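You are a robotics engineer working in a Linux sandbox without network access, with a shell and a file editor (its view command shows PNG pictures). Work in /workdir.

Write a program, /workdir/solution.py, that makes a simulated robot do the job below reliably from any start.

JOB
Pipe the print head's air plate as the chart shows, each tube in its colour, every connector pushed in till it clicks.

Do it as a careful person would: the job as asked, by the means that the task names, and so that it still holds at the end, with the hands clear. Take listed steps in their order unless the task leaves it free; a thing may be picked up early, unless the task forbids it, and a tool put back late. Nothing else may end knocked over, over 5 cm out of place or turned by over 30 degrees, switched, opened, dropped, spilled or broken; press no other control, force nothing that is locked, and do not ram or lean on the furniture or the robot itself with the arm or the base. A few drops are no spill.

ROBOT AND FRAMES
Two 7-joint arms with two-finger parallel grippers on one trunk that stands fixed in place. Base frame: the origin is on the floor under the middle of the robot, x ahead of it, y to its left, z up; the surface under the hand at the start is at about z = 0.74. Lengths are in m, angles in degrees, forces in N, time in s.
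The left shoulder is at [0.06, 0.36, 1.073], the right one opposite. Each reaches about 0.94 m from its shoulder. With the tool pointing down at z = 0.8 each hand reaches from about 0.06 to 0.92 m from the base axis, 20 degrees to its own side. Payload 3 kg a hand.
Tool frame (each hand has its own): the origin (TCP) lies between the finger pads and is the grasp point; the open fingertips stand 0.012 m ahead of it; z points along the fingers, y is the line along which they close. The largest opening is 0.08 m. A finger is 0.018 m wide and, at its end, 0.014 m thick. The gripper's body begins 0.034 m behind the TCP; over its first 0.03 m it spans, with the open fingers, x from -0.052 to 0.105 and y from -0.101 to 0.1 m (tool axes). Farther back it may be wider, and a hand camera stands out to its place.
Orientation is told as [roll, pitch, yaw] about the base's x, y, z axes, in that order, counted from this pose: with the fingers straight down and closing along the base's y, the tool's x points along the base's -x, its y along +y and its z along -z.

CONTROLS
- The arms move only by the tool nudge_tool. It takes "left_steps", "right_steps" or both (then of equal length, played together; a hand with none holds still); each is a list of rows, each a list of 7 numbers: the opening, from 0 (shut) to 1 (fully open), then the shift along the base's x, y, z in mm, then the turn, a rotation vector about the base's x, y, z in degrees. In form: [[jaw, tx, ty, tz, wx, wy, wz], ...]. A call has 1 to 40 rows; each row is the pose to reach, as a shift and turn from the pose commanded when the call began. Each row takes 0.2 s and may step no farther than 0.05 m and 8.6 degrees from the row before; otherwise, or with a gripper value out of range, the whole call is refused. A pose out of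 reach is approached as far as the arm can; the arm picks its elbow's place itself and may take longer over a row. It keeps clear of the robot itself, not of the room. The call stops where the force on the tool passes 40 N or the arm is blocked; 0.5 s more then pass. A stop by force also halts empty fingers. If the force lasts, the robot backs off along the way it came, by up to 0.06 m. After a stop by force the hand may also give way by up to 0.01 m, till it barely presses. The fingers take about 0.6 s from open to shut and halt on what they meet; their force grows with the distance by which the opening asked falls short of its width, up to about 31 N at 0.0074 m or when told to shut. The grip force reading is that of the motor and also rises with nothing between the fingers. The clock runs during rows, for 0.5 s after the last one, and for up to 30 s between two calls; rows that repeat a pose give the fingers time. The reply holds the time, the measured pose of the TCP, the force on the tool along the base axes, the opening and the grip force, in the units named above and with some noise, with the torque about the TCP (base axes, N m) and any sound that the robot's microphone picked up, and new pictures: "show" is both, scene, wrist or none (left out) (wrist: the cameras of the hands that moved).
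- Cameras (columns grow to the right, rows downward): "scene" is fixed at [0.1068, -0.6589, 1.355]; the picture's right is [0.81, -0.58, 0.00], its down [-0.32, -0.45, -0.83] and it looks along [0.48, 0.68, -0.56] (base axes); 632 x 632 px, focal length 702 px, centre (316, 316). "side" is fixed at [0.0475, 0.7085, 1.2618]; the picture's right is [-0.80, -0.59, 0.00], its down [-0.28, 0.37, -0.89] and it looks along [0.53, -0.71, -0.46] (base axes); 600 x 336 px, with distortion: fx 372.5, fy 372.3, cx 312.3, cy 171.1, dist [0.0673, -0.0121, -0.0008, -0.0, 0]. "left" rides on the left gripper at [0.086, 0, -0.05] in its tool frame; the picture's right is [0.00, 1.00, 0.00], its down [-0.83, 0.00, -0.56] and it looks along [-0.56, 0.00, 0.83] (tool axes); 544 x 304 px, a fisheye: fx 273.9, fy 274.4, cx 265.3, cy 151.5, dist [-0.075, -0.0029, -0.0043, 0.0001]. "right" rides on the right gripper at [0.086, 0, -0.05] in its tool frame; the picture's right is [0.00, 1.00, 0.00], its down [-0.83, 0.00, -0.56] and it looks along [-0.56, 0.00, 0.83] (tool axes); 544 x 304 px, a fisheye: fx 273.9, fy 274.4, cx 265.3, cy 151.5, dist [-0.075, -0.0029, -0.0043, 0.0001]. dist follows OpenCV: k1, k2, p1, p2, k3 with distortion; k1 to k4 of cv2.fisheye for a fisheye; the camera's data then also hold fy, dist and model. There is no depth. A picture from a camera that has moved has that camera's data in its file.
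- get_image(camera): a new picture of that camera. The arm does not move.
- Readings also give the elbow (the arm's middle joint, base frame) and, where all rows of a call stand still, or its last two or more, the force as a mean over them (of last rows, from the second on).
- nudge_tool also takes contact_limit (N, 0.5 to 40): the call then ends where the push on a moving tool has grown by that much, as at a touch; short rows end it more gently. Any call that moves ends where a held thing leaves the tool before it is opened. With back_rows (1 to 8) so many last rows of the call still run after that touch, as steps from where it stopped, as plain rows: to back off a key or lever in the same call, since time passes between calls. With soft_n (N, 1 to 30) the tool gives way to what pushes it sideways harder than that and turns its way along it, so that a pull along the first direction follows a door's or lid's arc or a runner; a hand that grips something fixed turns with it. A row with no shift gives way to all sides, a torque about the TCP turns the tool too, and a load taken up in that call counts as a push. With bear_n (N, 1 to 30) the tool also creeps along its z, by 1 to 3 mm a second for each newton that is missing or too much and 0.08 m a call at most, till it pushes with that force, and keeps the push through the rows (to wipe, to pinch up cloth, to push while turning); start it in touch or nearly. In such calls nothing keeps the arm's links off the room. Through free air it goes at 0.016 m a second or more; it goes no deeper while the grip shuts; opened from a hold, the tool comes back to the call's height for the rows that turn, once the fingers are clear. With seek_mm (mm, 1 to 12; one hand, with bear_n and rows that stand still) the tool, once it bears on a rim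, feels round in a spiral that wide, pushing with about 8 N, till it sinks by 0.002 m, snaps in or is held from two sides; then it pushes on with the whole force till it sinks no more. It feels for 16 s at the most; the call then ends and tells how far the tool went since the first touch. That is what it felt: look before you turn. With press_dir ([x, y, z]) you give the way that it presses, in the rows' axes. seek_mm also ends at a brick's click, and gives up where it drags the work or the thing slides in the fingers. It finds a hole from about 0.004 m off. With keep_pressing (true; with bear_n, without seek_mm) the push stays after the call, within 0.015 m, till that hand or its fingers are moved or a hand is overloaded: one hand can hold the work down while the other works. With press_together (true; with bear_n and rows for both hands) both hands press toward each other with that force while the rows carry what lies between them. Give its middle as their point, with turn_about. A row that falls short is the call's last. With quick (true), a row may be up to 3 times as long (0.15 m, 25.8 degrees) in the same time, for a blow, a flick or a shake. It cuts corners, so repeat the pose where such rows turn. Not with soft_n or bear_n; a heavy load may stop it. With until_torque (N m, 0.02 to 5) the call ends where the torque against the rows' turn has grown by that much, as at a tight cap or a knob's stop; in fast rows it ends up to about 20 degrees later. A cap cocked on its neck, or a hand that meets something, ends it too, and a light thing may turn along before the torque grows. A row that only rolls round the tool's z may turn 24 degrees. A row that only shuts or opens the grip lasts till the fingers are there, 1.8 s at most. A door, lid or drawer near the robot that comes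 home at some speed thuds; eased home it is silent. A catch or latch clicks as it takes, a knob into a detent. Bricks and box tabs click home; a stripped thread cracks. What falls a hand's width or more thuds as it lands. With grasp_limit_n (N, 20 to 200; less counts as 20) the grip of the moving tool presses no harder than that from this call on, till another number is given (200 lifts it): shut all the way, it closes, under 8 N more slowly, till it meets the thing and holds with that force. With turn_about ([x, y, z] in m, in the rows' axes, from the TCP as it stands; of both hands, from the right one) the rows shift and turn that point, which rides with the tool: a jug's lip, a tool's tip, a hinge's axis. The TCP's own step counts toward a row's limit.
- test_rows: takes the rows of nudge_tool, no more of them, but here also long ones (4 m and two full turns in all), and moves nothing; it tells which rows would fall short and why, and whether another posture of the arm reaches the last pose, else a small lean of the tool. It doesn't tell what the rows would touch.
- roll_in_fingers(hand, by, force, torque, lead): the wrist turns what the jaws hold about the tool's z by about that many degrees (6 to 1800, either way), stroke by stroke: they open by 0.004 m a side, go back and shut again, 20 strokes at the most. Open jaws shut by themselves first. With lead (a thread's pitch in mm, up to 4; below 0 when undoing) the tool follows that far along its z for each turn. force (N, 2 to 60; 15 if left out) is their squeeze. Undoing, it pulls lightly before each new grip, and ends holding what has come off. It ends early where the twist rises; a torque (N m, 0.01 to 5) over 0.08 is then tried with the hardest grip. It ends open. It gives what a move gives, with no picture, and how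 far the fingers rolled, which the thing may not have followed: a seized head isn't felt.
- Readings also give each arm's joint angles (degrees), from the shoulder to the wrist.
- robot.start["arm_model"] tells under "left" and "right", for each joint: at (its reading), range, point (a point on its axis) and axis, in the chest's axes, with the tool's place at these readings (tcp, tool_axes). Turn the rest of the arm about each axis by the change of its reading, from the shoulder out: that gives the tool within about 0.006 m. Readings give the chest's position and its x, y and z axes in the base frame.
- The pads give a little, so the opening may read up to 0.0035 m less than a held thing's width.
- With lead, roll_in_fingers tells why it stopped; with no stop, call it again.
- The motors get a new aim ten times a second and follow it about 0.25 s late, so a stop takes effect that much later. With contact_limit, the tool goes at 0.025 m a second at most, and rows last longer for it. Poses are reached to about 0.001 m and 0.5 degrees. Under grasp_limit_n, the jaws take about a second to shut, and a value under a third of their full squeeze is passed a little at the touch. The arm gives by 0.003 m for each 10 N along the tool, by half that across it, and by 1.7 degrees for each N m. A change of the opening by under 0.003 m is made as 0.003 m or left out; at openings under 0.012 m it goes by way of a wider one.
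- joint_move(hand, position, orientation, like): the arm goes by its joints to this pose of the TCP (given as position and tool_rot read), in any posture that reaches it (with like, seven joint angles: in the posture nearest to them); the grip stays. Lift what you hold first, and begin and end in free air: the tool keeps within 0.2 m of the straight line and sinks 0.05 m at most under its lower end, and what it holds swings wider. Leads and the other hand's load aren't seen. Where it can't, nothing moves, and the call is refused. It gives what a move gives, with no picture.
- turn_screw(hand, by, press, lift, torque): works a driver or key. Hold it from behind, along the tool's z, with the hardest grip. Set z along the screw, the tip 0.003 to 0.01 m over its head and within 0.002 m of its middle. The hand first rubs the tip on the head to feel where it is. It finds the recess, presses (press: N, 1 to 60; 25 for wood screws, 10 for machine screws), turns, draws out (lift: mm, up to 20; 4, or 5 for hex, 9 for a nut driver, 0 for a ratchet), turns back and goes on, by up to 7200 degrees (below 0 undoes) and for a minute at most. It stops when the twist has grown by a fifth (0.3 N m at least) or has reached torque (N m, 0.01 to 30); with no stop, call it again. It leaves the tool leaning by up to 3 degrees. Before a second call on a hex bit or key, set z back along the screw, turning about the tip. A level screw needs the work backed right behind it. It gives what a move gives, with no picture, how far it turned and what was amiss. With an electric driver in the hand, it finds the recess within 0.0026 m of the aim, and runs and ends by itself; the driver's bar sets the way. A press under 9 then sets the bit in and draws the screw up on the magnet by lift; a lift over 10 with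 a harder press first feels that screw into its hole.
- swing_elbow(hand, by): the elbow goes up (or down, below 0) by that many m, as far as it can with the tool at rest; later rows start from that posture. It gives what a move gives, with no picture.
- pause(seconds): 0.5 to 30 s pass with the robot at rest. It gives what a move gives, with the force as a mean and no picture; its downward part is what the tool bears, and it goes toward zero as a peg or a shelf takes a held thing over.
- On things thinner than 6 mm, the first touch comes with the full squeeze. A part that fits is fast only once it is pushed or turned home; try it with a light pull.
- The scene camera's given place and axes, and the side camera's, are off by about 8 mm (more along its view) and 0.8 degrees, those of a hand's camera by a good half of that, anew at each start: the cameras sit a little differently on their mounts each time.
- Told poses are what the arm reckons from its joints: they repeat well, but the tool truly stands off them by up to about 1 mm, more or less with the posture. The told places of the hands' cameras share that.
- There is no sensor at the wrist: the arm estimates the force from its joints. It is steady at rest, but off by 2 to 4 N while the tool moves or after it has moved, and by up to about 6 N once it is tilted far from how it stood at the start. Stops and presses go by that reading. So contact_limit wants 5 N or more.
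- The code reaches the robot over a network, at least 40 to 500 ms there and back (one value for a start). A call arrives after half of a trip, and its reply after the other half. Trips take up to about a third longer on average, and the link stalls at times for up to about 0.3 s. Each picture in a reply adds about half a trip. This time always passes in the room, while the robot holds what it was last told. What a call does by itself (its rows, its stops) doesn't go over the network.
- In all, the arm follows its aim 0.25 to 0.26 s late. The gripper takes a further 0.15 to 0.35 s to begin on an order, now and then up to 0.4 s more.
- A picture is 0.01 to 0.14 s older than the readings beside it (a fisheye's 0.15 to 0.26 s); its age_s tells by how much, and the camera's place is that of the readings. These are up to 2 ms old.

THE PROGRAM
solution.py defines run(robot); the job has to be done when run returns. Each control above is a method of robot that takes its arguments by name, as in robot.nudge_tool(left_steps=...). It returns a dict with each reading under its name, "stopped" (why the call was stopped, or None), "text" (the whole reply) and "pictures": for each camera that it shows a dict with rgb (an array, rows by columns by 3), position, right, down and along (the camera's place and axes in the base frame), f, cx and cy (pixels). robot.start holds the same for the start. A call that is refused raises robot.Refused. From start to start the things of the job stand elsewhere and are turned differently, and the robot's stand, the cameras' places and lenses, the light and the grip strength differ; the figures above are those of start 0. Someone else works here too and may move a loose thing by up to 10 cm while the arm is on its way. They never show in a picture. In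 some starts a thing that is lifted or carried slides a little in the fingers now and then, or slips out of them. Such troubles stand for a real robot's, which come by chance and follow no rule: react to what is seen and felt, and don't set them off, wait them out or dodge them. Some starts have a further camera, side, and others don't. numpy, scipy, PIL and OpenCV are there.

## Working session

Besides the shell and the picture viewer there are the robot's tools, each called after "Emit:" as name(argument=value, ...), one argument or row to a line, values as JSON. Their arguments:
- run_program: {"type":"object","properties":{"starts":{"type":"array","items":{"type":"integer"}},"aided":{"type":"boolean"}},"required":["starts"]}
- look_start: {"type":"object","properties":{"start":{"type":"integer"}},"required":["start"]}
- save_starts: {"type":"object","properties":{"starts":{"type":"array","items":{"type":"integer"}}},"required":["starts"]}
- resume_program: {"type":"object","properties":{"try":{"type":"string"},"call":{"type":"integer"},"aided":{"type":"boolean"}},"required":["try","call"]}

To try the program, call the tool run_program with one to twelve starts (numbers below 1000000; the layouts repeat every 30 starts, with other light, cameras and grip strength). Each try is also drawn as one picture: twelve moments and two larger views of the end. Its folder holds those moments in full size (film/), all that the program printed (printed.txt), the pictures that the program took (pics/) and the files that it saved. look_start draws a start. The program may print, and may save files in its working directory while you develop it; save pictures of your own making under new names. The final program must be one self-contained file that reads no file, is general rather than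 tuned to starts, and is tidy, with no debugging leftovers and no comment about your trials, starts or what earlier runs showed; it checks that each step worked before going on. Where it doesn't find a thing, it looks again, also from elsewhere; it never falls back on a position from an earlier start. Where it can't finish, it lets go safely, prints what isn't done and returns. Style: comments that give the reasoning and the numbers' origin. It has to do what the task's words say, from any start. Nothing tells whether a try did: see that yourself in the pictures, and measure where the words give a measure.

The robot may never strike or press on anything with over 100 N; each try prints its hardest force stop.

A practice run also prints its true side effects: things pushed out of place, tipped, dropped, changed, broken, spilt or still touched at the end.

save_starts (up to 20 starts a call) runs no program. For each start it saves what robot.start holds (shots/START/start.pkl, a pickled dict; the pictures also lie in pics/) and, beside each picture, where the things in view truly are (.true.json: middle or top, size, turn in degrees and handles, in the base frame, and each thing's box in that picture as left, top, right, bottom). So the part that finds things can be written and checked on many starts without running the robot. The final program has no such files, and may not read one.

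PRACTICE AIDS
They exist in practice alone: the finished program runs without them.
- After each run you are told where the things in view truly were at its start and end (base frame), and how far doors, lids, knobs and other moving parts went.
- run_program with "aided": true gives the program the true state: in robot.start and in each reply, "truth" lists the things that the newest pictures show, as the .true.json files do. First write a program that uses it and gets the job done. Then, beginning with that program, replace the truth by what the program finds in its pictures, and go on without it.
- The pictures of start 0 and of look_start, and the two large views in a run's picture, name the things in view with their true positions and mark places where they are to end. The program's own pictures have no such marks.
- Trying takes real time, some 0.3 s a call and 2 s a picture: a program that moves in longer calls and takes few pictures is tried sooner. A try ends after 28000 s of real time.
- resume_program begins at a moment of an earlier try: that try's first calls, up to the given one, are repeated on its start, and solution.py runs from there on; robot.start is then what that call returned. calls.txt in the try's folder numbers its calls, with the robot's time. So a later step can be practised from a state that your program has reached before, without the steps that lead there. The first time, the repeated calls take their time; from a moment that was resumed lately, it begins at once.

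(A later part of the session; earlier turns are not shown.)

```bash
cd /workdir && cat src/f_steps.py
```

```text
# ---------------------------------------------------------------- the job

# The chart, from left to right, so that the right hand always comes from the side that has no
# tubes yet. The far port is first: at the second one the tube then leads away from the hand.
CHART = [
    ("black", "AIR", "P"),
    ("green", "SQUEEGEE DOWN", "1A"), ("orange", "SQUEEGEE UP", "1B"),
    ("green", "FLOOD DOWN", "2A"), ("orange", "FLOOD UP", "2B"),
    ("orange", "LIFT DOWN", "3B"), ("green", "LIFT UP", "3A"),
]
# The bearing on which the right hand stands off each port. It keeps the camera between the
# collars, the fingers off the neighbouring connector and, at the cylinders, the hand off the chart.
APPROACH = {name: -120 for name in PORTS} | {
    "AIR": -65, "P": -65, "1A": -65, "1B": -105, "2A": -65, "2B": -95, "3A": -85, "3B": -95}

SLANT = 38          # between the fingers and a held connector: room for the tube above, the plate below
# The TCP stands this far above a held barrel's middle and off its axis. The fingers reach 15 mm
# below the TCP, the barrel 13 mm below its middle, so the barrel meets the collar first.
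GRIP_HEIGHT, GRIP_DEPTH = 0.007, 0.004
# Where a hand pinches a tube, from a barrel's middle: at least, at best and at most. The left hand's
# short end then hangs clear of the plate, and far enough below for the right hand to take it.
HOLD = {"left": (0.113, 0.118, 0.133), "right": (0.068, 0.083, 0.098)}
SPAN = TUBE_LENGTH + 2 * CONNECTOR_HALF     # from one barrel's middle to the other
# How deep a stem seems to sink at most: under a push on the collar, down to the port's catch, and home.
ON_COLLAR, AT_CATCH, SEAT = 0.004, 0.0075, 0.01
SAG = 0.037         # the length that a tube takes up in bending from level to hanging
CLEAR = 1.03        # a height over the arches of the fitted tubes, which rise to 0.98
HEADING = 25        # the way a tube runs in the left hand: about that of the arches
# The left hand then leans to the left of that, round the tube, out of the right hand's way.
OFFERING = turn(level(HEADING) * -42) @ tool_axes(0, 0, HEADING + 180)
LEAN_AWAY = turn(level(HEADING) * -10)
HANDOVER = np.array([0.5, 0.0, 1.36])       # both hands reach it, and a tube hangs clear of the arches
PASSING = -110      # the bearing from the left hand to the right one there; it suits both wrists' ranges
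PARK = {"left": ([0.46, 0.36, 1.12], [0, 0, -90]), "right": ([0.46, -0.2, 1.12], [0, -10, 90])}
POSTURE = {"left": [0, -28, 0, 139, 0, 69, -90], "right": [18, -24, 0, 137, 11, 64, -76]}
ELBOW_IN = [-46, -67, 41, 157, 38, 85]      # for either arm, over a point near its shoulder


def slanted(bearing, slant):
    """A hand that stands off its TCP on a bearing, leaning so many degrees, the camera below."""
    return tool_axes(0, -slant, bearing + 180)


def upright_grip(slant):
    """A connector as it ought to lie in the tool's frame."""
    axes = slanted(0, slant)
    return Connector([-GRIP_DEPTH, 0, -GRIP_HEIGHT] @ axes, -UP @ axes)


def vantage(target, axes, back=0.0):
    """The TCP from which the camera sees a hanging connector from 25 degrees above, against the
    table, and the fingers stay 6 cm short of it."""
    sight = unit(axes @ SIGHT * [1, 1, 0]) * 0.91 - UP * 0.42
    return target - sight * (0.175 + back) - axes @ LENS


class Piper:
    """The left hand holds a tube so that both connectors hang down; the right hand takes one after
    the other out of the air, upright as they have to go in, and plugs it."""

    def __init__(self, robot):
        self.rig = Rig(robot)
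        self.plate = None
        self.seated = {}        # the ports that have clicked, and where each was found
        self.from_end = 0       # how far from a barrel's middle the tube is held
        self.origin = {}        # where each hand last found a tube

    def holds(self, hand):
        """Shut fingers read 0.0027 on a tube and 0.012 on a barrel."""
        return self.rig.jaw[hand] == 0 and self.rig.opening(hand) > 0.0012

    def holds_barrel(self):
        return self.holds("right") and 0.0105 < self.rig.opening("right") < 0.0135

    def feel_out(self, hand, shift, axes=None, limit=15):
        """Feels an open hand's way out of the tubes. Where one has caught on it, the hand gives way
        to its pull, and then backs out along the fingers or to either side."""
        rig = self.rig
        for way in ([0, 0, -1], [0, 1, 0], [0, -1, 0], [1, 0, 0], [0, 1, 0], [0, -1, 0]):
            if rig.go(hand, rig.place(hand) + shift, axes, stride=0.005, contact_limit=limit):
                return
            dbg.state(rig, "  CAUGHT"); dbg.scene(rig, "caught")  #DBG
            rig.go(hand, rig.place(hand) + unit(rig.force(hand)) * 0.03, stride=0.005, contact_limit=15)
            self.open_wide(hand, 0.07)
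            rig.go(hand, rig.place(hand) + rig.axes(hand) @ way * 0.07, stride=0.005, contact_limit=15)
        raise Trouble(f"the {hand} hand is caught")

    def open_wide(self, hand, opening=0.05):
        """The pads stand proud of the fingers and hook a tube that lies behind them, so a hand opens
        wide before it leaves one; but not down among the fitted connectors, 37 mm apart."""
        self.rig.set_jaw(hand, opening if self.rig.place(hand)[2] > COLLAR_TOP + 0.06 else 0.025)

    def park(self, hand):
        height = self.rig.place(hand)[2]
        if height < CLEAR:
            self.feel_out(hand, UP * (CLEAR + 0.03 - height))
        self.rig.settle(hand, *PARK[hand], POSTURE[hand])

    # ------------------------------------------------------------ looking

    def survey(self):
        """Finds the plate and trims both hand cameras on it."""
        rig, down = self.rig, tool_axes(0, 30, 0)
        dbg.tag = "cal"  #DBG
        self.park("left")
        for spot in ((0.53, -0.08), (0.53, 0.05), (0.53, -0.22), (0.65, -0.08)):
            rig.go("right", view_of([*spot, COLLAR_TOP], 0.37, down), down, hold=2)
            pictures = {"right": [rig.look("right")], "left": []}
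            plate = spot_plate(pictures["right"][0])
            if plate is None:
                continue
            # Each view: the spot on the plate, its distance, and the hand's pitch and yaw.
            for hand, views in (
                    ("right", ((-0.02, -0.07, 0.21, 25, -50), (-0.03, 0.08, 0.21, 25, 10),
                               (-0.02, 0.03, 0.23, -5, 55), (-0.03, -0.08, 0.21, 20, 115))),
                    ("left", ((-0.03, 0.08, 0.23, 15, 50), (-0.03, 0.06, 0.22, 20, -10), (-0.02, 0.05, 0.23, 0, -70)))):
                for x, y, distance, pitch, yaw in views:
                    axes = tool_axes(0, pitch, yaw)
                    rig.go(hand, view_of(plate.at(x, y), distance, axes), axes, hold=2)
                    pictures[hand].append(rig.look(hand))
                rig.go(hand, [0.44, SHOULDER[hand][1], 1.12], tool_axes(*PARK[hand][1]))
            self.plate = calibrate(rig, plate, pictures)
            if self.plate is not None:
                pickle.dump((self.plate.middle, self.plate.yaw, rig.trim), open("cal.pkl", "wb"))  #DBG
                self.park("left")
                self.park("right")
                return
        raise Trouble("the plate was not found")

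    def locate(self, hand, colour, guess, axes):
        """A hanging connector near guess, from two pictures of a hand so turned. If it doesn't show,
        the hand looks again from farther back, and against another background."""
        rig = self.rig
        rig.jaw[hand] = 0.8
        dbg.tag = "hang"  #DBG
        for swing, back in ((0, 0.0), (0, 0.05), (0, 0.0), (-20, 0.05), (-20, 0.0)):
            turned, pictures = turn(UP * swing) @ axes, []
            for side in (0.055, -0.055):
                rig.go(hand, vantage(guess.middle, turned, back) + turned[:, 1] * side, turned, hold=2)
                pictures.append(rig.look(hand))
            spotted, score = spot_connector(pictures, colour, guess, 0.04 + back)
            fitted, share = fit_any_tilt(pictures, colour, spotted)
            dbg.say("  locate", dbg.n, "off", (fitted.middle - guess.middle) * 1000, "tilt", np.degrees(fitted.axis[:2]), round(score, 2), round(share, 2), dbg.near(fitted.middle))  #DBG
            if score > 0.35 and share > 0.7:
                if back == 0:
                    return fitted
                guess = Connector(fitted.middle, guess.axis)
        raise Trouble(f"no {colour} connector hangs where it should")

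    def in_hand(self, colour, held, picture=None, both_ends=False):
        """The connector in the right hand, in the tool's frame, measured anew; or None."""
        place, axes = self.rig.place("right"), self.rig.axes("right")
        seen = measure_held(picture or self.rig.look("right"), colour,
                            Connector(place + axes @ held.middle, axes @ held.axis), axes[:, 1], both_ends)
        return seen and Connector((seen.middle - place) @ axes * [1, 0, 1], held.axis)

    # ------------------------------------------------------------ fetching a tube

    def pinch(self, hand, colour, spot):
        """Looks for a tube of the colour round a spot on that hand's side of the plate, and lifts it.
        Tells whether one lay there."""
        rig, side, failed = self.rig, SIDE[hand], []
        middle = np.r_[self.plate.at(spot[0], spot[1] * side)[:2], TABLE]
        neutral = tool_axes(0, 0, -50 * side)       # from here the short way round is never past the wrist's stop
        for _ in range(6):
            axes = tool_axes(0, 25, -90 * side)
            rig.jaw[hand] = 1.0
            dbg.tag = "table"  #DBG
            rig.go(hand, view_of(middle - [0, 0.04 * side, 0], 0.4, axes), axes, hold=2)
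            table = TableMap(rig.look(hand), middle, (0.36, 0.24))
            choice = best_pinch(table, self.plate, hand, colour, HOLD[hand], failed)
            if choice is None:
                return False
            point, yaw, course, self.from_end = choice
            axes, reach = tool_axes(0, 0, yaw), (point - SHOULDER[hand]) * [1, 1, 0]
            # On the way down the wrist passes the shoulder's height, and needs room there.
            shaft = (point + unit(reach) * max(NEAR - np.linalg.norm(reach), 0))[:2].tolist()
            rig.jaw[hand] = PINCH_OPENING / 0.08
            rig.go(hand, [*shaft, CLEAR + 0.05], neutral)
            rig.go(hand, axes=axes)
            if np.linalg.norm(reach) < NEAR:
                rig.settle(hand, [*shaft, CLEAR + 0.05], [0, 0, yaw], [*ELBOW_IN, rig.joints(hand)[6] - 20])
            rig.go(hand, [*shaft, TABLE + 0.1], axes)
            rig.go(hand, [*point[:2], TABLE + 0.06], axes, stride=0.012, hold=2)
            dbg.tag = "over"  #DBG
            # The tube may have been moved since the first picture.
            offset = tube_offset(rig.look(hand), colour, course, axes[:, 1])
            if offset is not None:
                point = point + offset
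                rig.go(hand, [*point[:2], TABLE + 0.018], axes, stride=0.005, contact_limit=10)
                # The fingertips, 0.012 ahead of the TCP, have to touch the table to get round a 4 mm tube.
                rig.go(hand, [*point[:2], TABLE + 0.009], axes, stride=0.001, contact_limit=6)
                rig.set_jaw(hand, 0)
                dbg.state(rig, "  pinched")  #DBG
                if not self.holds(hand) or rig.opening(hand) > 0.0045:
                    rig.set_jaw(hand, PINCH_OPENING)
            rig.go(hand, [*shaft, TABLE + 0.1], axes, stride=0.02)
            rig.go(hand, [*shaft, 1.15], axes, stride=0.025)
            rig.go(hand, axes=neutral)
            if np.linalg.norm(reach) < NEAR:
                self.park(hand)
            if self.holds(hand):
                self.origin[hand] = point
                return True
            failed.append(point)
        raise Trouble(f"the {colour} tube could not be picked up")

    def hand_over(self, colour):
        """The right hand holds a tube at or near one end; the left one takes it near the other."""
        rig, across = self.rig, level(PASSING)
        rig.go("right", [HANDOVER[0], rig.place("right")[1], HANDOVER[2]], stride=0.025)
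        rig.go("right", HANDOVER, slanted(PASSING, 0), stride=0.025)
        # From a held barrel the tube first rises, so it hangs higher and farther out.
        out, down = (0.0, SPAN - 0.1) if self.holds_barrel() else (0.035, SPAN - SAG - self.from_end)
        hanging = Connector(HANDOVER - across * out - UP * down, -UP)
        # Level and with the camera on top, so that the tube lies in the fingers as after a pinch.
        axes = slanted(PASSING + 180, 90) @ turn([0, 0, 180])
        rig.go("left", vantage(hanging.middle, axes, 0.06), tool_axes(0, 0, -20))
        rig.go("left", vantage(hanging.middle, axes, 0.03), axes)
        for _ in range(3):
            hanging = self.locate("left", colour, hanging, axes)
            point, pictures = hanging.middle + UP * HOLD["left"][1], []
            dbg.tag = "tube"  #DBG
            for side in (-0.035, 0.035):
                rig.go("left", point - across * 0.06 - UP * 0.02 + axes[:, 1] * side, axes, hold=2)
                pictures.append(rig.look("left"))
            point = spot_tube(pictures, colour, point)
            if point is None:
                continue
            rig.jaw["left"] = 0.4
            rig.go("left", point - across * 0.05, axes)
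            rig.go("left", point - across * 0.002, axes, stride=0.015, hold=2)
            rig.set_jaw("left", 0)
            rig.look("left"); dbg.state(rig, "  handed")  #DBG
            if self.holds("left"):
                break
            rig.set_jaw("left", 0.05)
            rig.go("left", point - across * 0.06)
        else:
            raise Trouble("the left hand missed the tube")
        self.from_end = HOLD["left"][1]
        # The hands swap roles like a see-saw, so that the right one's end is not let fall or kinked.
        pivot, chord = np.cross(UP, across), HANDOVER - point
        for share in np.linspace(0.2, 1, 5):
            place, tipped = point + UP * 0.05 * share, turn(pivot * 80 * share)
            rig.move({"left": (place, tipped @ axes),
                      "right": (place + turn(pivot * 130 * share) @ chord, tipped @ slanted(PASSING, 0))}, stride=0.03)
        dbg.tag = "seesaw"; rig.look("left"); rig.look("right"); dbg.state(rig, "  seesaw")  #DBG
        rig.set_jaw("right", 0.04)
        rig.go("right", rig.place("right") + across * 0.06, stride=0.02)
        self.park("right")
        rig.go("left", place + [0, 0.1, 0], tool_axes(0, 0, 0), stride=0.025)

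    def fetch(self, colour):
        """Gets a tube into the left hand, unless it has one."""
        # The tubes lie 0.2 to 0.45 m to the sides of the plate's middle.
        for spot in ((0, 0.32), (0.12, 0.25), (-0.08, 0.25), (0, 0.46)):
            for hand in SIDE:
                if not any(map(self.holds, SIDE)) and not self.pinch(hand, colour, spot):
                    self.park(hand)
        if self.holds("right"):
< truncated lines 263-356 >
...axes, held = self.rig, slanted(bearing, SLANT), upright_grip(SLANT)
        place = port - UP * depth - axes @ held.along(CONNECTOR_HALF)
        rig.go("right", place, axes, stride=0.004, contact_limit=10, hold=2)
        rig.set_jaw("right", 0)
        return held if self.holds_barrel() else None

    def stem(self, held):
        """Where the tip of the right hand's connector is."""
        return self.rig.place("right") + self.rig.axes("right") @ held.along(CONNECTOR_HALF)

    def work_home(self, colour, held, port, bearing, rest):
        """Presses a connector whose stem is in its port; where that doesn't click it in, the fingers
        grip it anew and press again. Gives it as it then lies in them."""
        rig = self.rig
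        self.press_home(bearing, rest)
        for _ in range(2):
            if "snap" in rig.heard or not self.holds_barrel():
                break
            held = self.in_hand(colour, held) or held
            dbg.held(rig, held, port)  #DBG
            # Only a stem that surely stands in the port is let go of.
            if not ON_COLLAR < (port - self.stem(held))[2] < AT_CATCH:
                break
            rig.set_jaw("right", 0.018)
            held = self.grip_in_port(port, 0.008, bearing)
            if held is None:
                raise Trouble("the connector slipped out")
            self.press_home(bearing, rest)
        return held

    def plug(self, name, colour, held, escort=None):
        """Plugs the held connector into a port. The left hand keeps the offset escort from the stem."""
        rig, bearing, port = self.rig, APPROACH[name], self.plate.port(name)

        def stem_to(tip, **options):
            axes = slanted(bearing, angle_between(held.axis, UP))
            place = tip - axes @ held.along(CONNECTOR_HALF)
            if escort is None:
                return rig.go("right", place, axes, **options)
            for _ in range(4):
                stopped = not rig.move({"right": (place, axes), "left": (tip + escort, OFFERING)}, **options)
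                if stopped or np.linalg.norm(rig.place("right") - place) < 0.003:
                    return not stopped
                # The robot ends a move that brings one arm too near the other.
                away = level(bearing) * -0.015 - UP * 0.003
                escort[:] += away
                rig.go("left", rig.place("left") + away)
            raise Trouble("the arms are in each other's way")

        # The second end stays on a leash of 0.33 m, so it goes no higher than it has to.
        stem_to(port + UP * (0.2 if escort is not None else 0.13), stride=0.025)
        rig.raise_elbow("right")
        # The arm's errors change with its posture, so the port is measured again in this one.
        dbg.tag = "port"  #DBG
        rays, measured = [], [held]
        for side in (0.035, -0.035):
            stem_to(port + UP * 0.08 + level(bearing + 90) * side, stride=0.02, hold=2)
            picture = rig.look("right")
            measured.append(self.in_hand(colour, held, picture) or measured[-1])
            collar = find_collar(picture, port, 0.006)
            if collar is not None:
                rays.append((picture.eye, unit(collar - picture.eye)))
        dbg.say("  port", name, len(rays), (meeting_point(rays, port) - port) * 1000, np.array([m.middle @ np.cross([0, 1, 0], m.axis) for m in measured]) * 1000 + 0.0001)  #DBG
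        port = meeting_point(rays, port)
        # The connector's distance from the camera is the least sure, so it is the median of the three.
        outwards = np.cross([0, 1, 0], held.axis)
        errors = [(other.middle - measured[-1].middle) @ outwards for other in measured]
        held = Connector(measured[-1].middle + outwards * np.median(errors), held.axis)
        stem_to(port + UP * 0.06, stride=0.02)
        aim = np.zeros(3)
        for attempt in range(6):
            if not self.holds_barrel():
                raise Trouble("the connector slipped out")
            stem_to(port + aim + UP * 0.018, stride=0.01)
            rest = rig.force("right")
            stem_to(port + aim + UP * 0.002, stride=0.004, contact_limit=8, hold=2)
            rig.heard = ""
            dbg.held(rig, held, port)  #DBG
            if escort is not None:
                rig.go("left", port - UP * 0.005 + escort)
            rig.go("right", hold=4, bear_n=22, seek_mm=4, press_dir=[0, 0, -1])
            dbg.held(rig, held, port)  #DBG
            dbg.tag = "stuck"  #DBG
            if "snap" in rig.heard:
                break
            tip = self.stem(held) - port
            aside, depth = tip * [1, 1, 0], -tip[2]
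            # A barrel that slides up in the fingers makes the stem seem deeper than the catch. Beside
            # the collar it seems so too, but there it also stands well off.
            if ON_COLLAR < depth < (SEAT if np.linalg.norm(aside) < 0.0035 else AT_CATCH):
                held = self.work_home(colour, held, port, bearing, rest)
                if "snap" in rig.heard:
                    break
            # The stem has stayed on the collar, or was in the port, or has slid off on the side where it was off.
            if depth < ON_COLLAR:
                aim = level(bearing) * 0.003 * (1 + attempt // 2) * (-1) ** (attempt + 1)
            elif depth < AT_CATCH:
                aim = aside
            elif np.linalg.norm(aside) > 0.002:
                aim = aim - unit(aside) * 0.004
            rig.go("right", rig.place("right") + UP * 0.035, stride=0.003, hold=2, contact_limit=30)
            dbg.tag = "held"  #DBG
            held = self.in_hand(colour, held) or held
        else:
            raise Trouble(f"the connector did not click into {name}")
        self.seated[name] = port
        self.withdraw(bearing)

    def withdraw(self, bearing):
        """The right hand lets go of a connector at a port and leaves on a bearing."""
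        rig = self.rig
        rig.set_jaw("right", 0.022)
        rig.go("right", rig.place("right") + level(bearing) * 0.04 + UP * 0.02, stride=0.005, contact_limit=10)
        rig.go("right", rig.place("right") + [0, -0.03, 0.06], slanted(-85, 25), stride=0.02)

    def lay_aside(self, first, second):
        """Lays a finished arch over with the gripper's body: to the left, or the black one towards
        the robot. Left upright, it would sag over the next ports. It springs back unless it is held
        down for some seconds."""
        rig, far, near = self.rig, self.plate.port(first), self.plate.port(second)
        # Square to the arch, as far as the camera then keeps off the chart. The black loop is narrow
        # and sags towards the hand.
        bearing, run_up = (-25, 0.15) if first == "AIR" else (min(bearing_of(far - near) - 90, -60), 0.11)
        # At that height the fingertips pass 25 mm over the fitted connectors, and they go down
        # between the valves and the cylinders, or in front of the plate.
        middle = (far + near) / 2 + UP * 0.075
        start = middle + level(bearing) * run_up + UP * 0.02
        end = middle + (far - near) * 0.12 - level(bearing) * 0.08
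        rig.jaw["right"] = 0.02
        rig.go("right", start, slanted(bearing, 0), stride=0.025)
        rig.go("right", end, stride=0.005, contact_limit=18)
        rig.go("right", end - UP * 0.045, stride=0.005, contact_limit=12)
        rig.wait(5)
        dbg.leans(self, "pressed")  #DBG
        # The arch lies tight round the fingers and would hang on to them, so they leave as they came.
        rig.go("right", end + level(bearing) * 0.035, stride=0.005, contact_limit=18)
        rig.go("right", start, stride=0.005, contact_limit=18)

    def pipe(self, colour, first, second):
        """Fits one tube, from whatever an earlier go at it has left."""
        rig = self.rig
        for name in (first, second):
            if name in self.seated:
                self.unplug(name)
        self.fetch(colour)
        # The first end is offered beside the plate, high enough for the right hand to pass over the arches.
        below = Connector([0.48, min(self.plate.middle[1] + 0.27, 0.25), CLEAR], [-0.04, 0, -1])
        station = below.middle - level(HEADING) * 0.035 + UP * (SPAN - self.from_end - SAG)
        rig.go("left", [*rig.place("left")[:2], station[2]], tool_axes(0, 0, -70), stride=0.025)
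        waiting = below.middle + [0.07, -0.22, 0.06]
        rig.move({"left": (station, OFFERING), "right": (waiting, slanted(-60, 25))}, stride=0.025)
        rig.wait(4)         # the swing dies down in about 2 s, and the tube goes on sagging for longer
        hanging, held = self.take(colour, below, -60, 0.007, -0.0025, -1)
        drop = rig.place("left")[2] - hanging.middle[2]
        # The left arm reaches from 0.5 to 0.87 m so turned; beyond that the tube has to slant.
        port = self.plate.port(first)
        distance = np.linalg.norm((port - SHOULDER["left"])[:2])
        inwards = level(135) * max(distance - 0.87, 0) + level(0) * np.clip(1.4 * (0.5 - distance), 0, 0.06)
        # The right wrist has come close under the left hand, and moves off before it turns.
        rig.go("right", rig.place("right") + level(-80) * 0.04 + UP * 0.008, slanted(-60, SLANT), stride=0.015)
        # It goes along on the left, clear of the right wrist, with some slack in the tube.
        self.plug(first, colour, held, level(65) * 0.05 + inwards + UP * (drop - 0.005))
        # The second end is offered to the right of the last arch. It hangs 48 mm out and 14 degrees aslant.
        outwards = level(HEADING + 180)
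        place = port + outwards * 0.03 + inwards + UP * (drop + 0.001)
        guess = Connector(place + outwards * 0.047 - UP * (SPAN - drop - 0.052), outwards * 0.25 - UP)
        rig.go("right", guess.middle + level(-80) * 0.12 + UP * 0.03, slanted(-80, 25))
        rig.go("left", place, OFFERING, stride=0.015)
        rig.wait(2.5)
        hanging, held = self.take(colour, guess, -80, 0.002, 0.0013, 3)
        self.open_wide("left")
        self.feel_out("left", rig.axes("left")[:, 2] * -0.03, limit=10)
        self.feel_out("left", level(115) * 0.11 + UP * 0.08, turn(level(HEADING) * 25) @ OFFERING, limit=10)
        self.park("left")
        self.plug(second, colour, held)
        self.lay_aside(first, second)
        self.park("right")
        dbg.tag = "done"; rig.look("right"); dbg.leans(self, "done")  #DBG

    # ------------------------------------------------------------ when a step fails

    def let_go(self, hand):
        """Opens a hand, feels its way back, up and home, and parks it."""
        rig = self.rig
        self.open_wide(hand)
        rig.go(hand, rig.place(hand) - rig.axes(hand)[:, 2] * 0.05, stride=0.005, contact_limit=15)
        self.feel_out(hand, UP * max(CLEAR + 0.03 - rig.place(hand)[2], 0.01))
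        self.feel_out(hand, (PARK[hand][0] - rig.place(hand)) * 0.5)
        self.park(hand)

    def unplug(self, name):
        """Pulls out the one fitted end of a tube and lifts the tube by it. That is the surest way
        to get hold of a tube whose other end lies somewhere on the plate."""
        rig, bearing = self.rig, APPROACH[name]
        port = self.seated[name]
        rig.jaw["right"] = 0.3
        rig.go("right", port + level(bearing) * 0.04 + UP * 0.16, slanted(bearing, SLANT), stride=0.025)
        rig.go("right", port + level(bearing) * 0.035 + UP * 0.04, stride=0.01)
        rig.heard = ""
        if self.grip_in_port(port, SEAT, bearing):
            rig.go("right", rig.place("right") + UP * 0.03, stride=0.001, contact_limit=35)
        dbg.state(rig, "  unplug " + rig.heard)  #DBG
        if "pop" not in rig.heard:
            raise Trouble(f"the connector does not come out of {name}")
        del self.seated[name]
        rig.popped = False
        if not rig.go("right", rig.place("right") + UP * 0.37, stride=0.005, contact_limit=15):
            raise Trouble("the tube is caught")

    def recover(self, ports, afresh):
        """Frees the hands after a failed step. One keeps the tube if that is nowhere plugged in,
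        unless it is to be picked up afresh."""
        rig = self.rig
        # A tube may hang from one hand to the other, so that only one order frees them.
        for order in (("left", "right"), ("right", "left"), ("left", "right")):
            with contextlib.suppress(Trouble):
                holding = [hand for hand in SIDE if self.holds(hand) and not self.seated.keys() & ports]
                if "right" in holding and rig.place("right")[2] < CLEAR:
                    rise = UP * (CLEAR - rig.place("right")[2])
                    rig.move({hand: (rig.place(hand) + rise, None) for hand in holding}, stride=0.005, contact_limit=30)
                for hand in order:
                    if hand not in holding[:1]:
                        self.let_go(hand)
                if holding and afresh:
                    self.put_down(holding[0])
                return
        raise Trouble("the hands could not be freed")

    def inspect(self):
        """After a connector was heard to pop out: a port whose collar shows bare is to be done again."""
        rig = self.rig
        dbg.tag = "inspect"  #DBG
        for x, y, yaw in ((0, -0.08, 90), (-0.03, 0.0, 30), (0, 0.08, 90)):
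            axes = tool_axes(0, 30, yaw)
            rig.go("right", view_of(self.plate.at(x, y), 0.3, axes), axes, hold=2)
            picture = rig.look("right")
            dbg.say("  bare", [name for name in PORTS if find_collar(picture, self.plate.port(name), 0.003) is not None])  #DBG
            for name, port in list(self.seated.items()):
                if find_collar(picture, port, 0.003) is not None:
                    del self.seated[name]
        self.park("right")
        rig.popped = False

    def missing(self):
        return [tube for tube in CHART if not self.seated.keys() >= set(tube[1:])]

    def work(self):
        """Fits the tubes in turn, with up to four goes at each."""
        self.survey()
        goes = dict.fromkeys(CHART, 0)
        while tube := next((tube for tube in self.missing() if goes[tube] < 4), None):
            goes[tube] += 1
            dbg.state(self.rig, f"== {tube[1]}")  #DBG
            try:
                self.pipe(*tube)
            except Trouble as trouble:
                print(f"{tube[1]} to {tube[2]}: {trouble}")
                dbg.say("TROUBLE", trouble); dbg.state(self.rig, ""); dbg.scene(self.rig, "trouble")  #DBG
                self.recover(tube[1:], afresh=goes[tube] % 2 == 0)
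            if self.rig.popped and not any(map(self.holds, SIDE)):
                self.inspect()


def run(robot):
    piper = Piper(robot)
    try:
        piper.work()
    except Trouble as trouble:
        print(trouble)
        dbg.say("FATAL", trouble); dbg.state(piper.rig, "")  #DBG
    for colour, first, second in piper.missing():
        print(f"not done: the {colour} tube from {first} to {second}")
    dbg.scene(piper.rig, "end")  #DBG
```

```bash
cd /workdir && sed -n 255,365p src/f_steps.py
```

```text
    def fetch(self, colour):
        """Gets a tube into the left hand, unless it has one."""
        # The tubes lie 0.2 to 0.45 m to the sides of the plate's middle.
        for spot in ((0, 0.32), (0.12, 0.25), (-0.08, 0.25), (0, 0.46)):
            for hand in SIDE:
                if not any(map(self.holds, SIDE)) and not self.pinch(hand, colour, spot):
                    self.park(hand)
        if self.holds("right"):
            self.hand_over(colour)
        if not self.holds("left"):
            raise Trouble(f"no {colour} tube was found")

    def put_down(self, hand):
        """Lays the hand's tube where there has been room for one. Going sideways as it goes down,
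        the hand leaves both ends trailing."""
        rig, side = self.rig, SIDE[hand]
        x = np.clip(self.origin.get(hand, self.plate.middle)[0], self.plate.middle[0] - 0.05, 0.65)
        spot = np.array([x, self.plate.middle[1] + 0.42 * side, TABLE])
        axes = tool_axes(0, 0, 0)
        rig.go(hand, [*rig.place(hand)[:2], 1.28], stride=0.025)
        rig.go(hand, axes=tool_axes(0, 0, -50 * side))
        rig.go(hand, spot + [0, -0.17 * side, 0.5], axes, stride=0.025)
        rig.go(hand, spot + [0, -0.17 * side, 0.3], stride=0.025)
        rig.go(hand, spot + UP * 0.03, stride=0.005, contact_limit=10)
        self.let_go(hand)

    # ------------------------------------------------------------ plugging

    def take(self, colour, guess, bearing, clearance, rise, tipping):
        """The right hand takes a connector that hangs from the left one. Gives it as it hung and as
        it lies in the tool's frame; the tube, bearing on the hand, tips it by tipping degrees."""
        rig, depth, aside = self.rig, GRIP_DEPTH, level(bearing + 90)
        for attempt in range(6):
            if not self.holds("left"):
                raise Trouble("the tube slipped out")
            # Black shows only against the table, not against the floor.
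            hanging = self.locate("right", colour, guess, slanted(-105 if colour == "black" else bearing, 25))
            guess = Connector(hanging.middle, guess.axis)
            # The box on the gripper's back, 34 mm wide, would push the tube away. The hand comes rolled
            # and off centre, so that the tube passes beside the box; shutting lines the barrel up.
            way = -np.sign((rig.place("left") - hanging.middle) @ aside)
            # A bend at the connector's root tilts it, but hardly the tube at the height of the box.
            bend = (hanging.axis - guess.axis) @ aside
            course = hanging.axis - aside * bend * (0.7 if bend * way > 0 else 0)
            roll = turn(level(bearing) * -(15 + 4 * (attempt % 3)) * way)
            axes = turn_from(-UP, course) @ roll @ slanted(bearing, SLANT)
            place = hanging.along(-GRIP_HEIGHT - rise) + level(bearing) * depth + aside * clearance * way
            rig.jaw["right"] = 0.6
            rig.go("right", place + level(bearing) * 0.05, axes)
            rig.go("right", place, axes, stride=0.01, hold=3)
            if np.linalg.norm(rig.place("right") - place) > 0.003:
                # The robot keeps the right wrist clear of the left hand.
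                rig.go("right", place + level(bearing) * 0.05, stride=0.015)
                rig.go("left", axes=LEAN_AWAY @ rig.axes("left"), swing=3)
                continue
            rig.set_jaw("right", 0)
            dbg.tag = "held"  #DBG
            held = self.holds_barrel() and self.in_hand(colour, upright_grip(SLANT + tipping), both_ends=attempt < 3)
            dbg.held(rig, held)  #DBG
            if held:
                # Too low or too far out, a barrel lies on the pads' corners alone and turns under the push.
                low = held.middle @ held.axis - GRIP_HEIGHT
                out = -held.middle @ np.cross([0, 1, 0], held.axis) - GRIP_DEPTH
                if abs(low) < 0.0032 and out < 0.004 and low + out < 0.0055:
                    return hanging, held
                rise, depth = rise - 0.8 * low, depth - 0.5 * max(out, 0)
            elif self.holds_barrel():
                rise += 0.001       # the barrel's top may lie past the picture's edge
            rig.set_jaw("right", 0.048)
            rig.go("right", place + level(bearing) * 0.05, stride=0.015)
        raise Trouble("the connector was missed")

    def press_home(self, bearing, rest):
        """Pushes on a connector whose stem is in its port, till it clicks or slides in the fingers.
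        One that stands aslant there is wedged, so the hand rocks it 5 degrees either way about its
        tip, under a growing load. rest is the force reading without any."""
        # The catch is 3.5 mm from home, and the barrel may slide by as much again.
        rig, floor = self.rig, self.rig.place("right")[2] - 0.007
        plan = [(load, angle) for load in (20, 24, 28) for angle in 2.5 * np.array([-1, -1, 1, 1, 1, 1, -1, -1])]
        lever = UP * (CONNECTOR_HALF + GRIP_HEIGHT - 0.003) + level(bearing) * GRIP_DEPTH
        for _ in range(60):
            if "snap" in rig.heard or not plan or rig.place("right")[2] < floor:
                break
            force = rig.force("right") - rest
            if force[2] < plan[0][0]:
                # The arm gives 0.3 to 0.7 mm for each newton, and not straight; the side push is taken out.
                shift, rock = force * [0.0003, 0.0003, 0] - UP * (0.003 if force[2] < 12 else 0.0015), np.eye(3)
            else:
                rock = turn(level(bearing + 90) * plan.pop(0)[1])
                shift = rock @ lever - lever
            rig.go("right", rig.place("right") + shift, rock @ rig.axes("right"), hold=2, contact_limit=40)
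        dbg.say("   pressed", dbg.n, len(plan), rig.force("right") - rest, round((rig.place("right")[2] - floor - 0.007) * 1000, 1), rig.heard[7:])  #DBG
        # The arm is let relax, or it would jump when the fingers open.
        for _ in range(8):
            force = rig.force("right") - rest
            if force[2] > 4:
                rig.go("right", rig.place("right") + force * 0.0003, hold=2)

    def grip_in_port(self, port, depth, bearing):
        """The open fingers close on a connector whose stem stands so deep in a port. Gives it in the
        tool's frame, or None."""
        rig, axes, held = self.rig, slanted(bearing, SLANT), upright_grip(SLANT)
        place = port - UP * depth - axes @ held.along(CONNECTOR_HALF)
        rig.go("right", place, axes, stride=0.004, contact_limit=10, hold=2)
        rig.set_jaw("right", 0)
        return held if self.holds_barrel() else None

    def stem(self, held):
        """Where the tip of the right hand's connector is."""
        return self.rig.place("right") + self.rig.axes("right") @ held.along(CONNECTOR_HALF)
```

```bash
cd /workdir && cat src/a_geom.py src/b_rig.py
```

```text
"""Pipes the print head's air plate: seven tubes, each with a push-in connector at either end.

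The hand cameras find the plate by its blue collars and are trimmed on them. For each tube the left
hand gets a grip from which both connectors hang free, by way of the right hand if the tube lies on
that side. The right hand takes one connector after the other out of the air, measures it in its
fingers, and pushes it into its port till it clicks. Lengths are in m and angles in degrees.
"""
import contextlib

import cv2
import numpy as np
from scipy import ndimage
from scipy.optimize import least_squares
from scipy.spatial.transform import Rotation

UP = np.array([0.0, 0.0, 1.0])


# ---------------------------------------------------------------- geometry

def unit(vector):
    vector = np.asarray(vector, float)
    return vector / np.linalg.norm(vector)


def level(bearing):
    """The level direction that lies so many degrees left of straight ahead."""
    return np.array([np.cos(np.radians(bearing)), np.sin(np.radians(bearing)), 0.0])


def bearing_of(vector):
    return np.degrees(np.arctan2(vector[1], vector[0]))


def angle_between(a, b):
    return np.degrees(np.arccos(np.clip(unit(a) @ unit(b), -1, 1)))


def turn(vector):
    """The matrix of a rotation vector in degrees."""
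    return Rotation.from_rotvec(vector, degrees=True).as_matrix()


def turn_from(a, b):
    """The least rotation that takes the direction a to b."""
    axis = np.cross(unit(a), unit(b))
    return turn(axis / max(np.linalg.norm(axis), 1e-9) * angle_between(a, b))


def tool_axes(roll, pitch, yaw):
    """The tool's x, y and z as columns, from an orientation as the robot tells it."""
    return Rotation.from_euler("xyz", [roll, pitch, yaw], degrees=True).as_matrix() @ np.diag([-1.0, 1.0, -1.0])


# ---------------------------------------------------------------- cameras

LENS = np.array([0.086, 0.0, -0.051])       # a hand camera's place in its tool frame
SIGHT = unit([-0.56, 0.0, 0.83])            # and the way it looks


class Picture:
    """A hand camera's picture. trim corrects the camera's told data: a shift (m) and a turn
    (rad) in the camera's own axes."""

    def __init__(self, data, trim):
        self.data = data
        self.rgb = data["rgb"].astype(np.float32)
        self.set_trim(trim)

    def set_trim(self, trim):
        data = self.data
        told = Rotation.from_matrix(np.array([data["right"], data["down"], data["along"]]).T)
        self.eye = np.array(data["position"]) + told.apply(trim[:3])
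        self.axes = (told * Rotation.from_rotvec(trim[3:6])).as_matrix()
        self.focal = np.array([data["f"], data["fy"]])
        self.centre = np.array([data["cx"], data["cy"]])

    def bend(self, angle):
        """The fisheye's image radius, over the angle off its axis."""
        return np.polyval([*self.data["dist"][::-1], 1.0], angle * angle)

    def project(self, points):
        local = (np.asarray(points) - self.eye) @ self.axes
        radius = np.hypot(local[..., 0], local[..., 1]) + 1e-12
        angle = np.minimum(np.arctan2(radius, local[..., 2]), 1.45)
        return self.centre + self.focal * local[..., :2] * (angle * self.bend(angle) / radius)[..., None]

    def shows(self, points, margin=3):
        """Whether points lie in the picture; its corners, past 62 degrees, are black."""
        rows, columns = self.rgb.shape[:2]
        pixel = self.project(points)
        sight = np.asarray(points) - self.eye
        ahead = sight @ self.axes[:, 2] > 0.47 * np.linalg.norm(sight, axis=-1)
        return ahead & np.all((pixel > margin) & (pixel < [columns - 1 - margin, rows - 1 - margin]), axis=-1)

    def sample(self, points, image=None):
        """The image (by default the colours) at a two-dimensional array of points."""
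        pixel = self.project(points).astype(np.float32)
        return cv2.remap(self.rgb if image is None else image, pixel[..., 0], pixel[..., 1],
                         cv2.INTER_LINEAR, borderMode=cv2.BORDER_REPLICATE)


def level_grid(middle, half, step):
    """Points of a level plane round middle; rows run along x and columns along y."""
    x, y = (np.arange(-round(h / step), round(h / step) + 1) * step for h in np.broadcast_to(half, 2))
    return np.stack(np.broadcast_arrays(x[:, None], y[None, :], 0.0), axis=-1) + middle


def view_of(target, distance, axes):
    """The TCP at which a hand so turned has the target in the middle of its picture."""
    return np.asarray(target) - axes @ (LENS + SIGHT * distance)


# ---------------------------------------------------------------- arms

class Trouble(Exception):
    """A step did not work."""


class Rig:
    """The two arms, with the newest readings and the trim of their cameras."""

    def __init__(self, robot):
        self.robot = robot
        self.reply = robot.start
        self.jaw = {hand: 1.0 for hand in ("left", "right")}
        self.trim = {hand: np.zeros(6) for hand in ("left", "right")}
        self.heard = ""         # the sounds since this was last emptied
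        self.popped = False     # whether a connector has been heard to come out

    def take(self, reply):
        self.reply = reply
        sounds = " ".join(line for line in reply["text"].splitlines() if line.startswith("heard"))
        self.heard += sounds
        self.popped |= "pop" in sounds
        dbg.reply(self)  #DBG

    def place(self, hand):
        return np.array(self.reply[hand + "_position"])

    def axes(self, hand):
        return tool_axes(*self.reply[hand + "_tool_rot"])

    def joints(self, hand):
        return np.array(self.reply[hand + "_joint angles"])

    def force(self, hand):
        return np.array(self.reply[hand + "_ft_force"])

    def opening(self, hand):
        return self.reply[hand + "_opening"]

    def move(self, goals, hold=0, stride=0.035, swing=8.0, **options):
        """Takes each hand of goals to its (place, axes) on a straight line, both together; None
        keeps either as it is. Rows are reckoned from the measured pose, so errors don't add up.
        stride (m) and swing (degrees) are a row's longest step. options go to nudge_tool and
        ask for a stop, so the move tells whether none came; without them a stop is trouble."""
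        paths, count = {}, 1
        for hand, (place, axes) in goals.items():
            shift = np.zeros(3) if place is None else np.asarray(place) - self.place(hand)
            spin = np.zeros(3) if axes is None else Rotation.from_matrix(
                axes @ self.axes(hand).T).as_rotvec(degrees=True)
            count = max(count, int(np.ceil(max(np.linalg.norm(shift) / stride, np.linalg.norm(spin) / swing))))
            paths[hand] = np.r_[shift * 1000, spin]
        shares, done = [*np.arange(1, count + 1) / count] + [1.0] * hold, 0.0
        while shares:
            part, shares = shares[:40], shares[40:]
            steps = {hand + "_steps": [[self.jaw[hand], *(path * (share - done)).tolist()] for share in part]
                     for hand, path in paths.items()}
            try:
                self.take(self.robot.nudge_tool(**steps, **options))
            except self.robot.Refused as refusal:
                raise Trouble(f"a move was refused: {refusal}") from refusal
            if self.reply["stopped"]:
                if not options:
                    raise Trouble("a move was stopped: " + self.reply["stopped"])
                return False
            done = part[-1]
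        dbg.goal(self, goals)  #DBG
        return True

    def go(self, hand, place=None, axes=None, **options):
        return self.move({hand: (place, axes)}, **options)

    def settle(self, hand, place, orientation, posture):
        """Goes to a pose, and there to a known posture, from which the elbow wanders off move by move."""
        self.go(hand, place, tool_axes(*orientation))
        if np.abs(self.joints(hand) - posture).max() > 8:
            with contextlib.suppress(self.robot.Refused):
                self.take(self.robot.joint_move(hand=hand, position=place, orientation=orientation,
                                                like=np.round(posture).tolist()))

    def raise_elbow(self, hand):
        """Near the other arm the robot may swing an elbow far out and down, and it stays there."""
        if abs(self.joints(hand)[2]) > 45:
            with contextlib.suppress(self.robot.Refused):
                self.take(self.robot.swing_elbow(hand=hand, by=0.1))
            dbg.say("  elbow", dbg.n, self.joints(hand).round())  #DBG

    def set_jaw(self, hand, opening):
        """Opens or shuts the fingers to a width in m; a lone row lasts till they are there."""
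        self.jaw[hand] = opening / 0.08
        self.go(hand, hold=3)

    def wait(self, seconds):
        self.take(self.robot.pause(seconds=seconds))

    def look(self, hand):
        """A picture from a hand at rest."""
        reply = self.robot.get_image(camera=hand)
        # The camera's told place and the TCP's reading disagree by a millimetre; moves go by the reading.
        data = reply["pictures"][hand] | {"position": self.place(hand) + self.axes(hand) @ LENS}
        dbg.picture(self, hand, reply, data)  #DBG
        return Picture(data, self.trim[hand])
```

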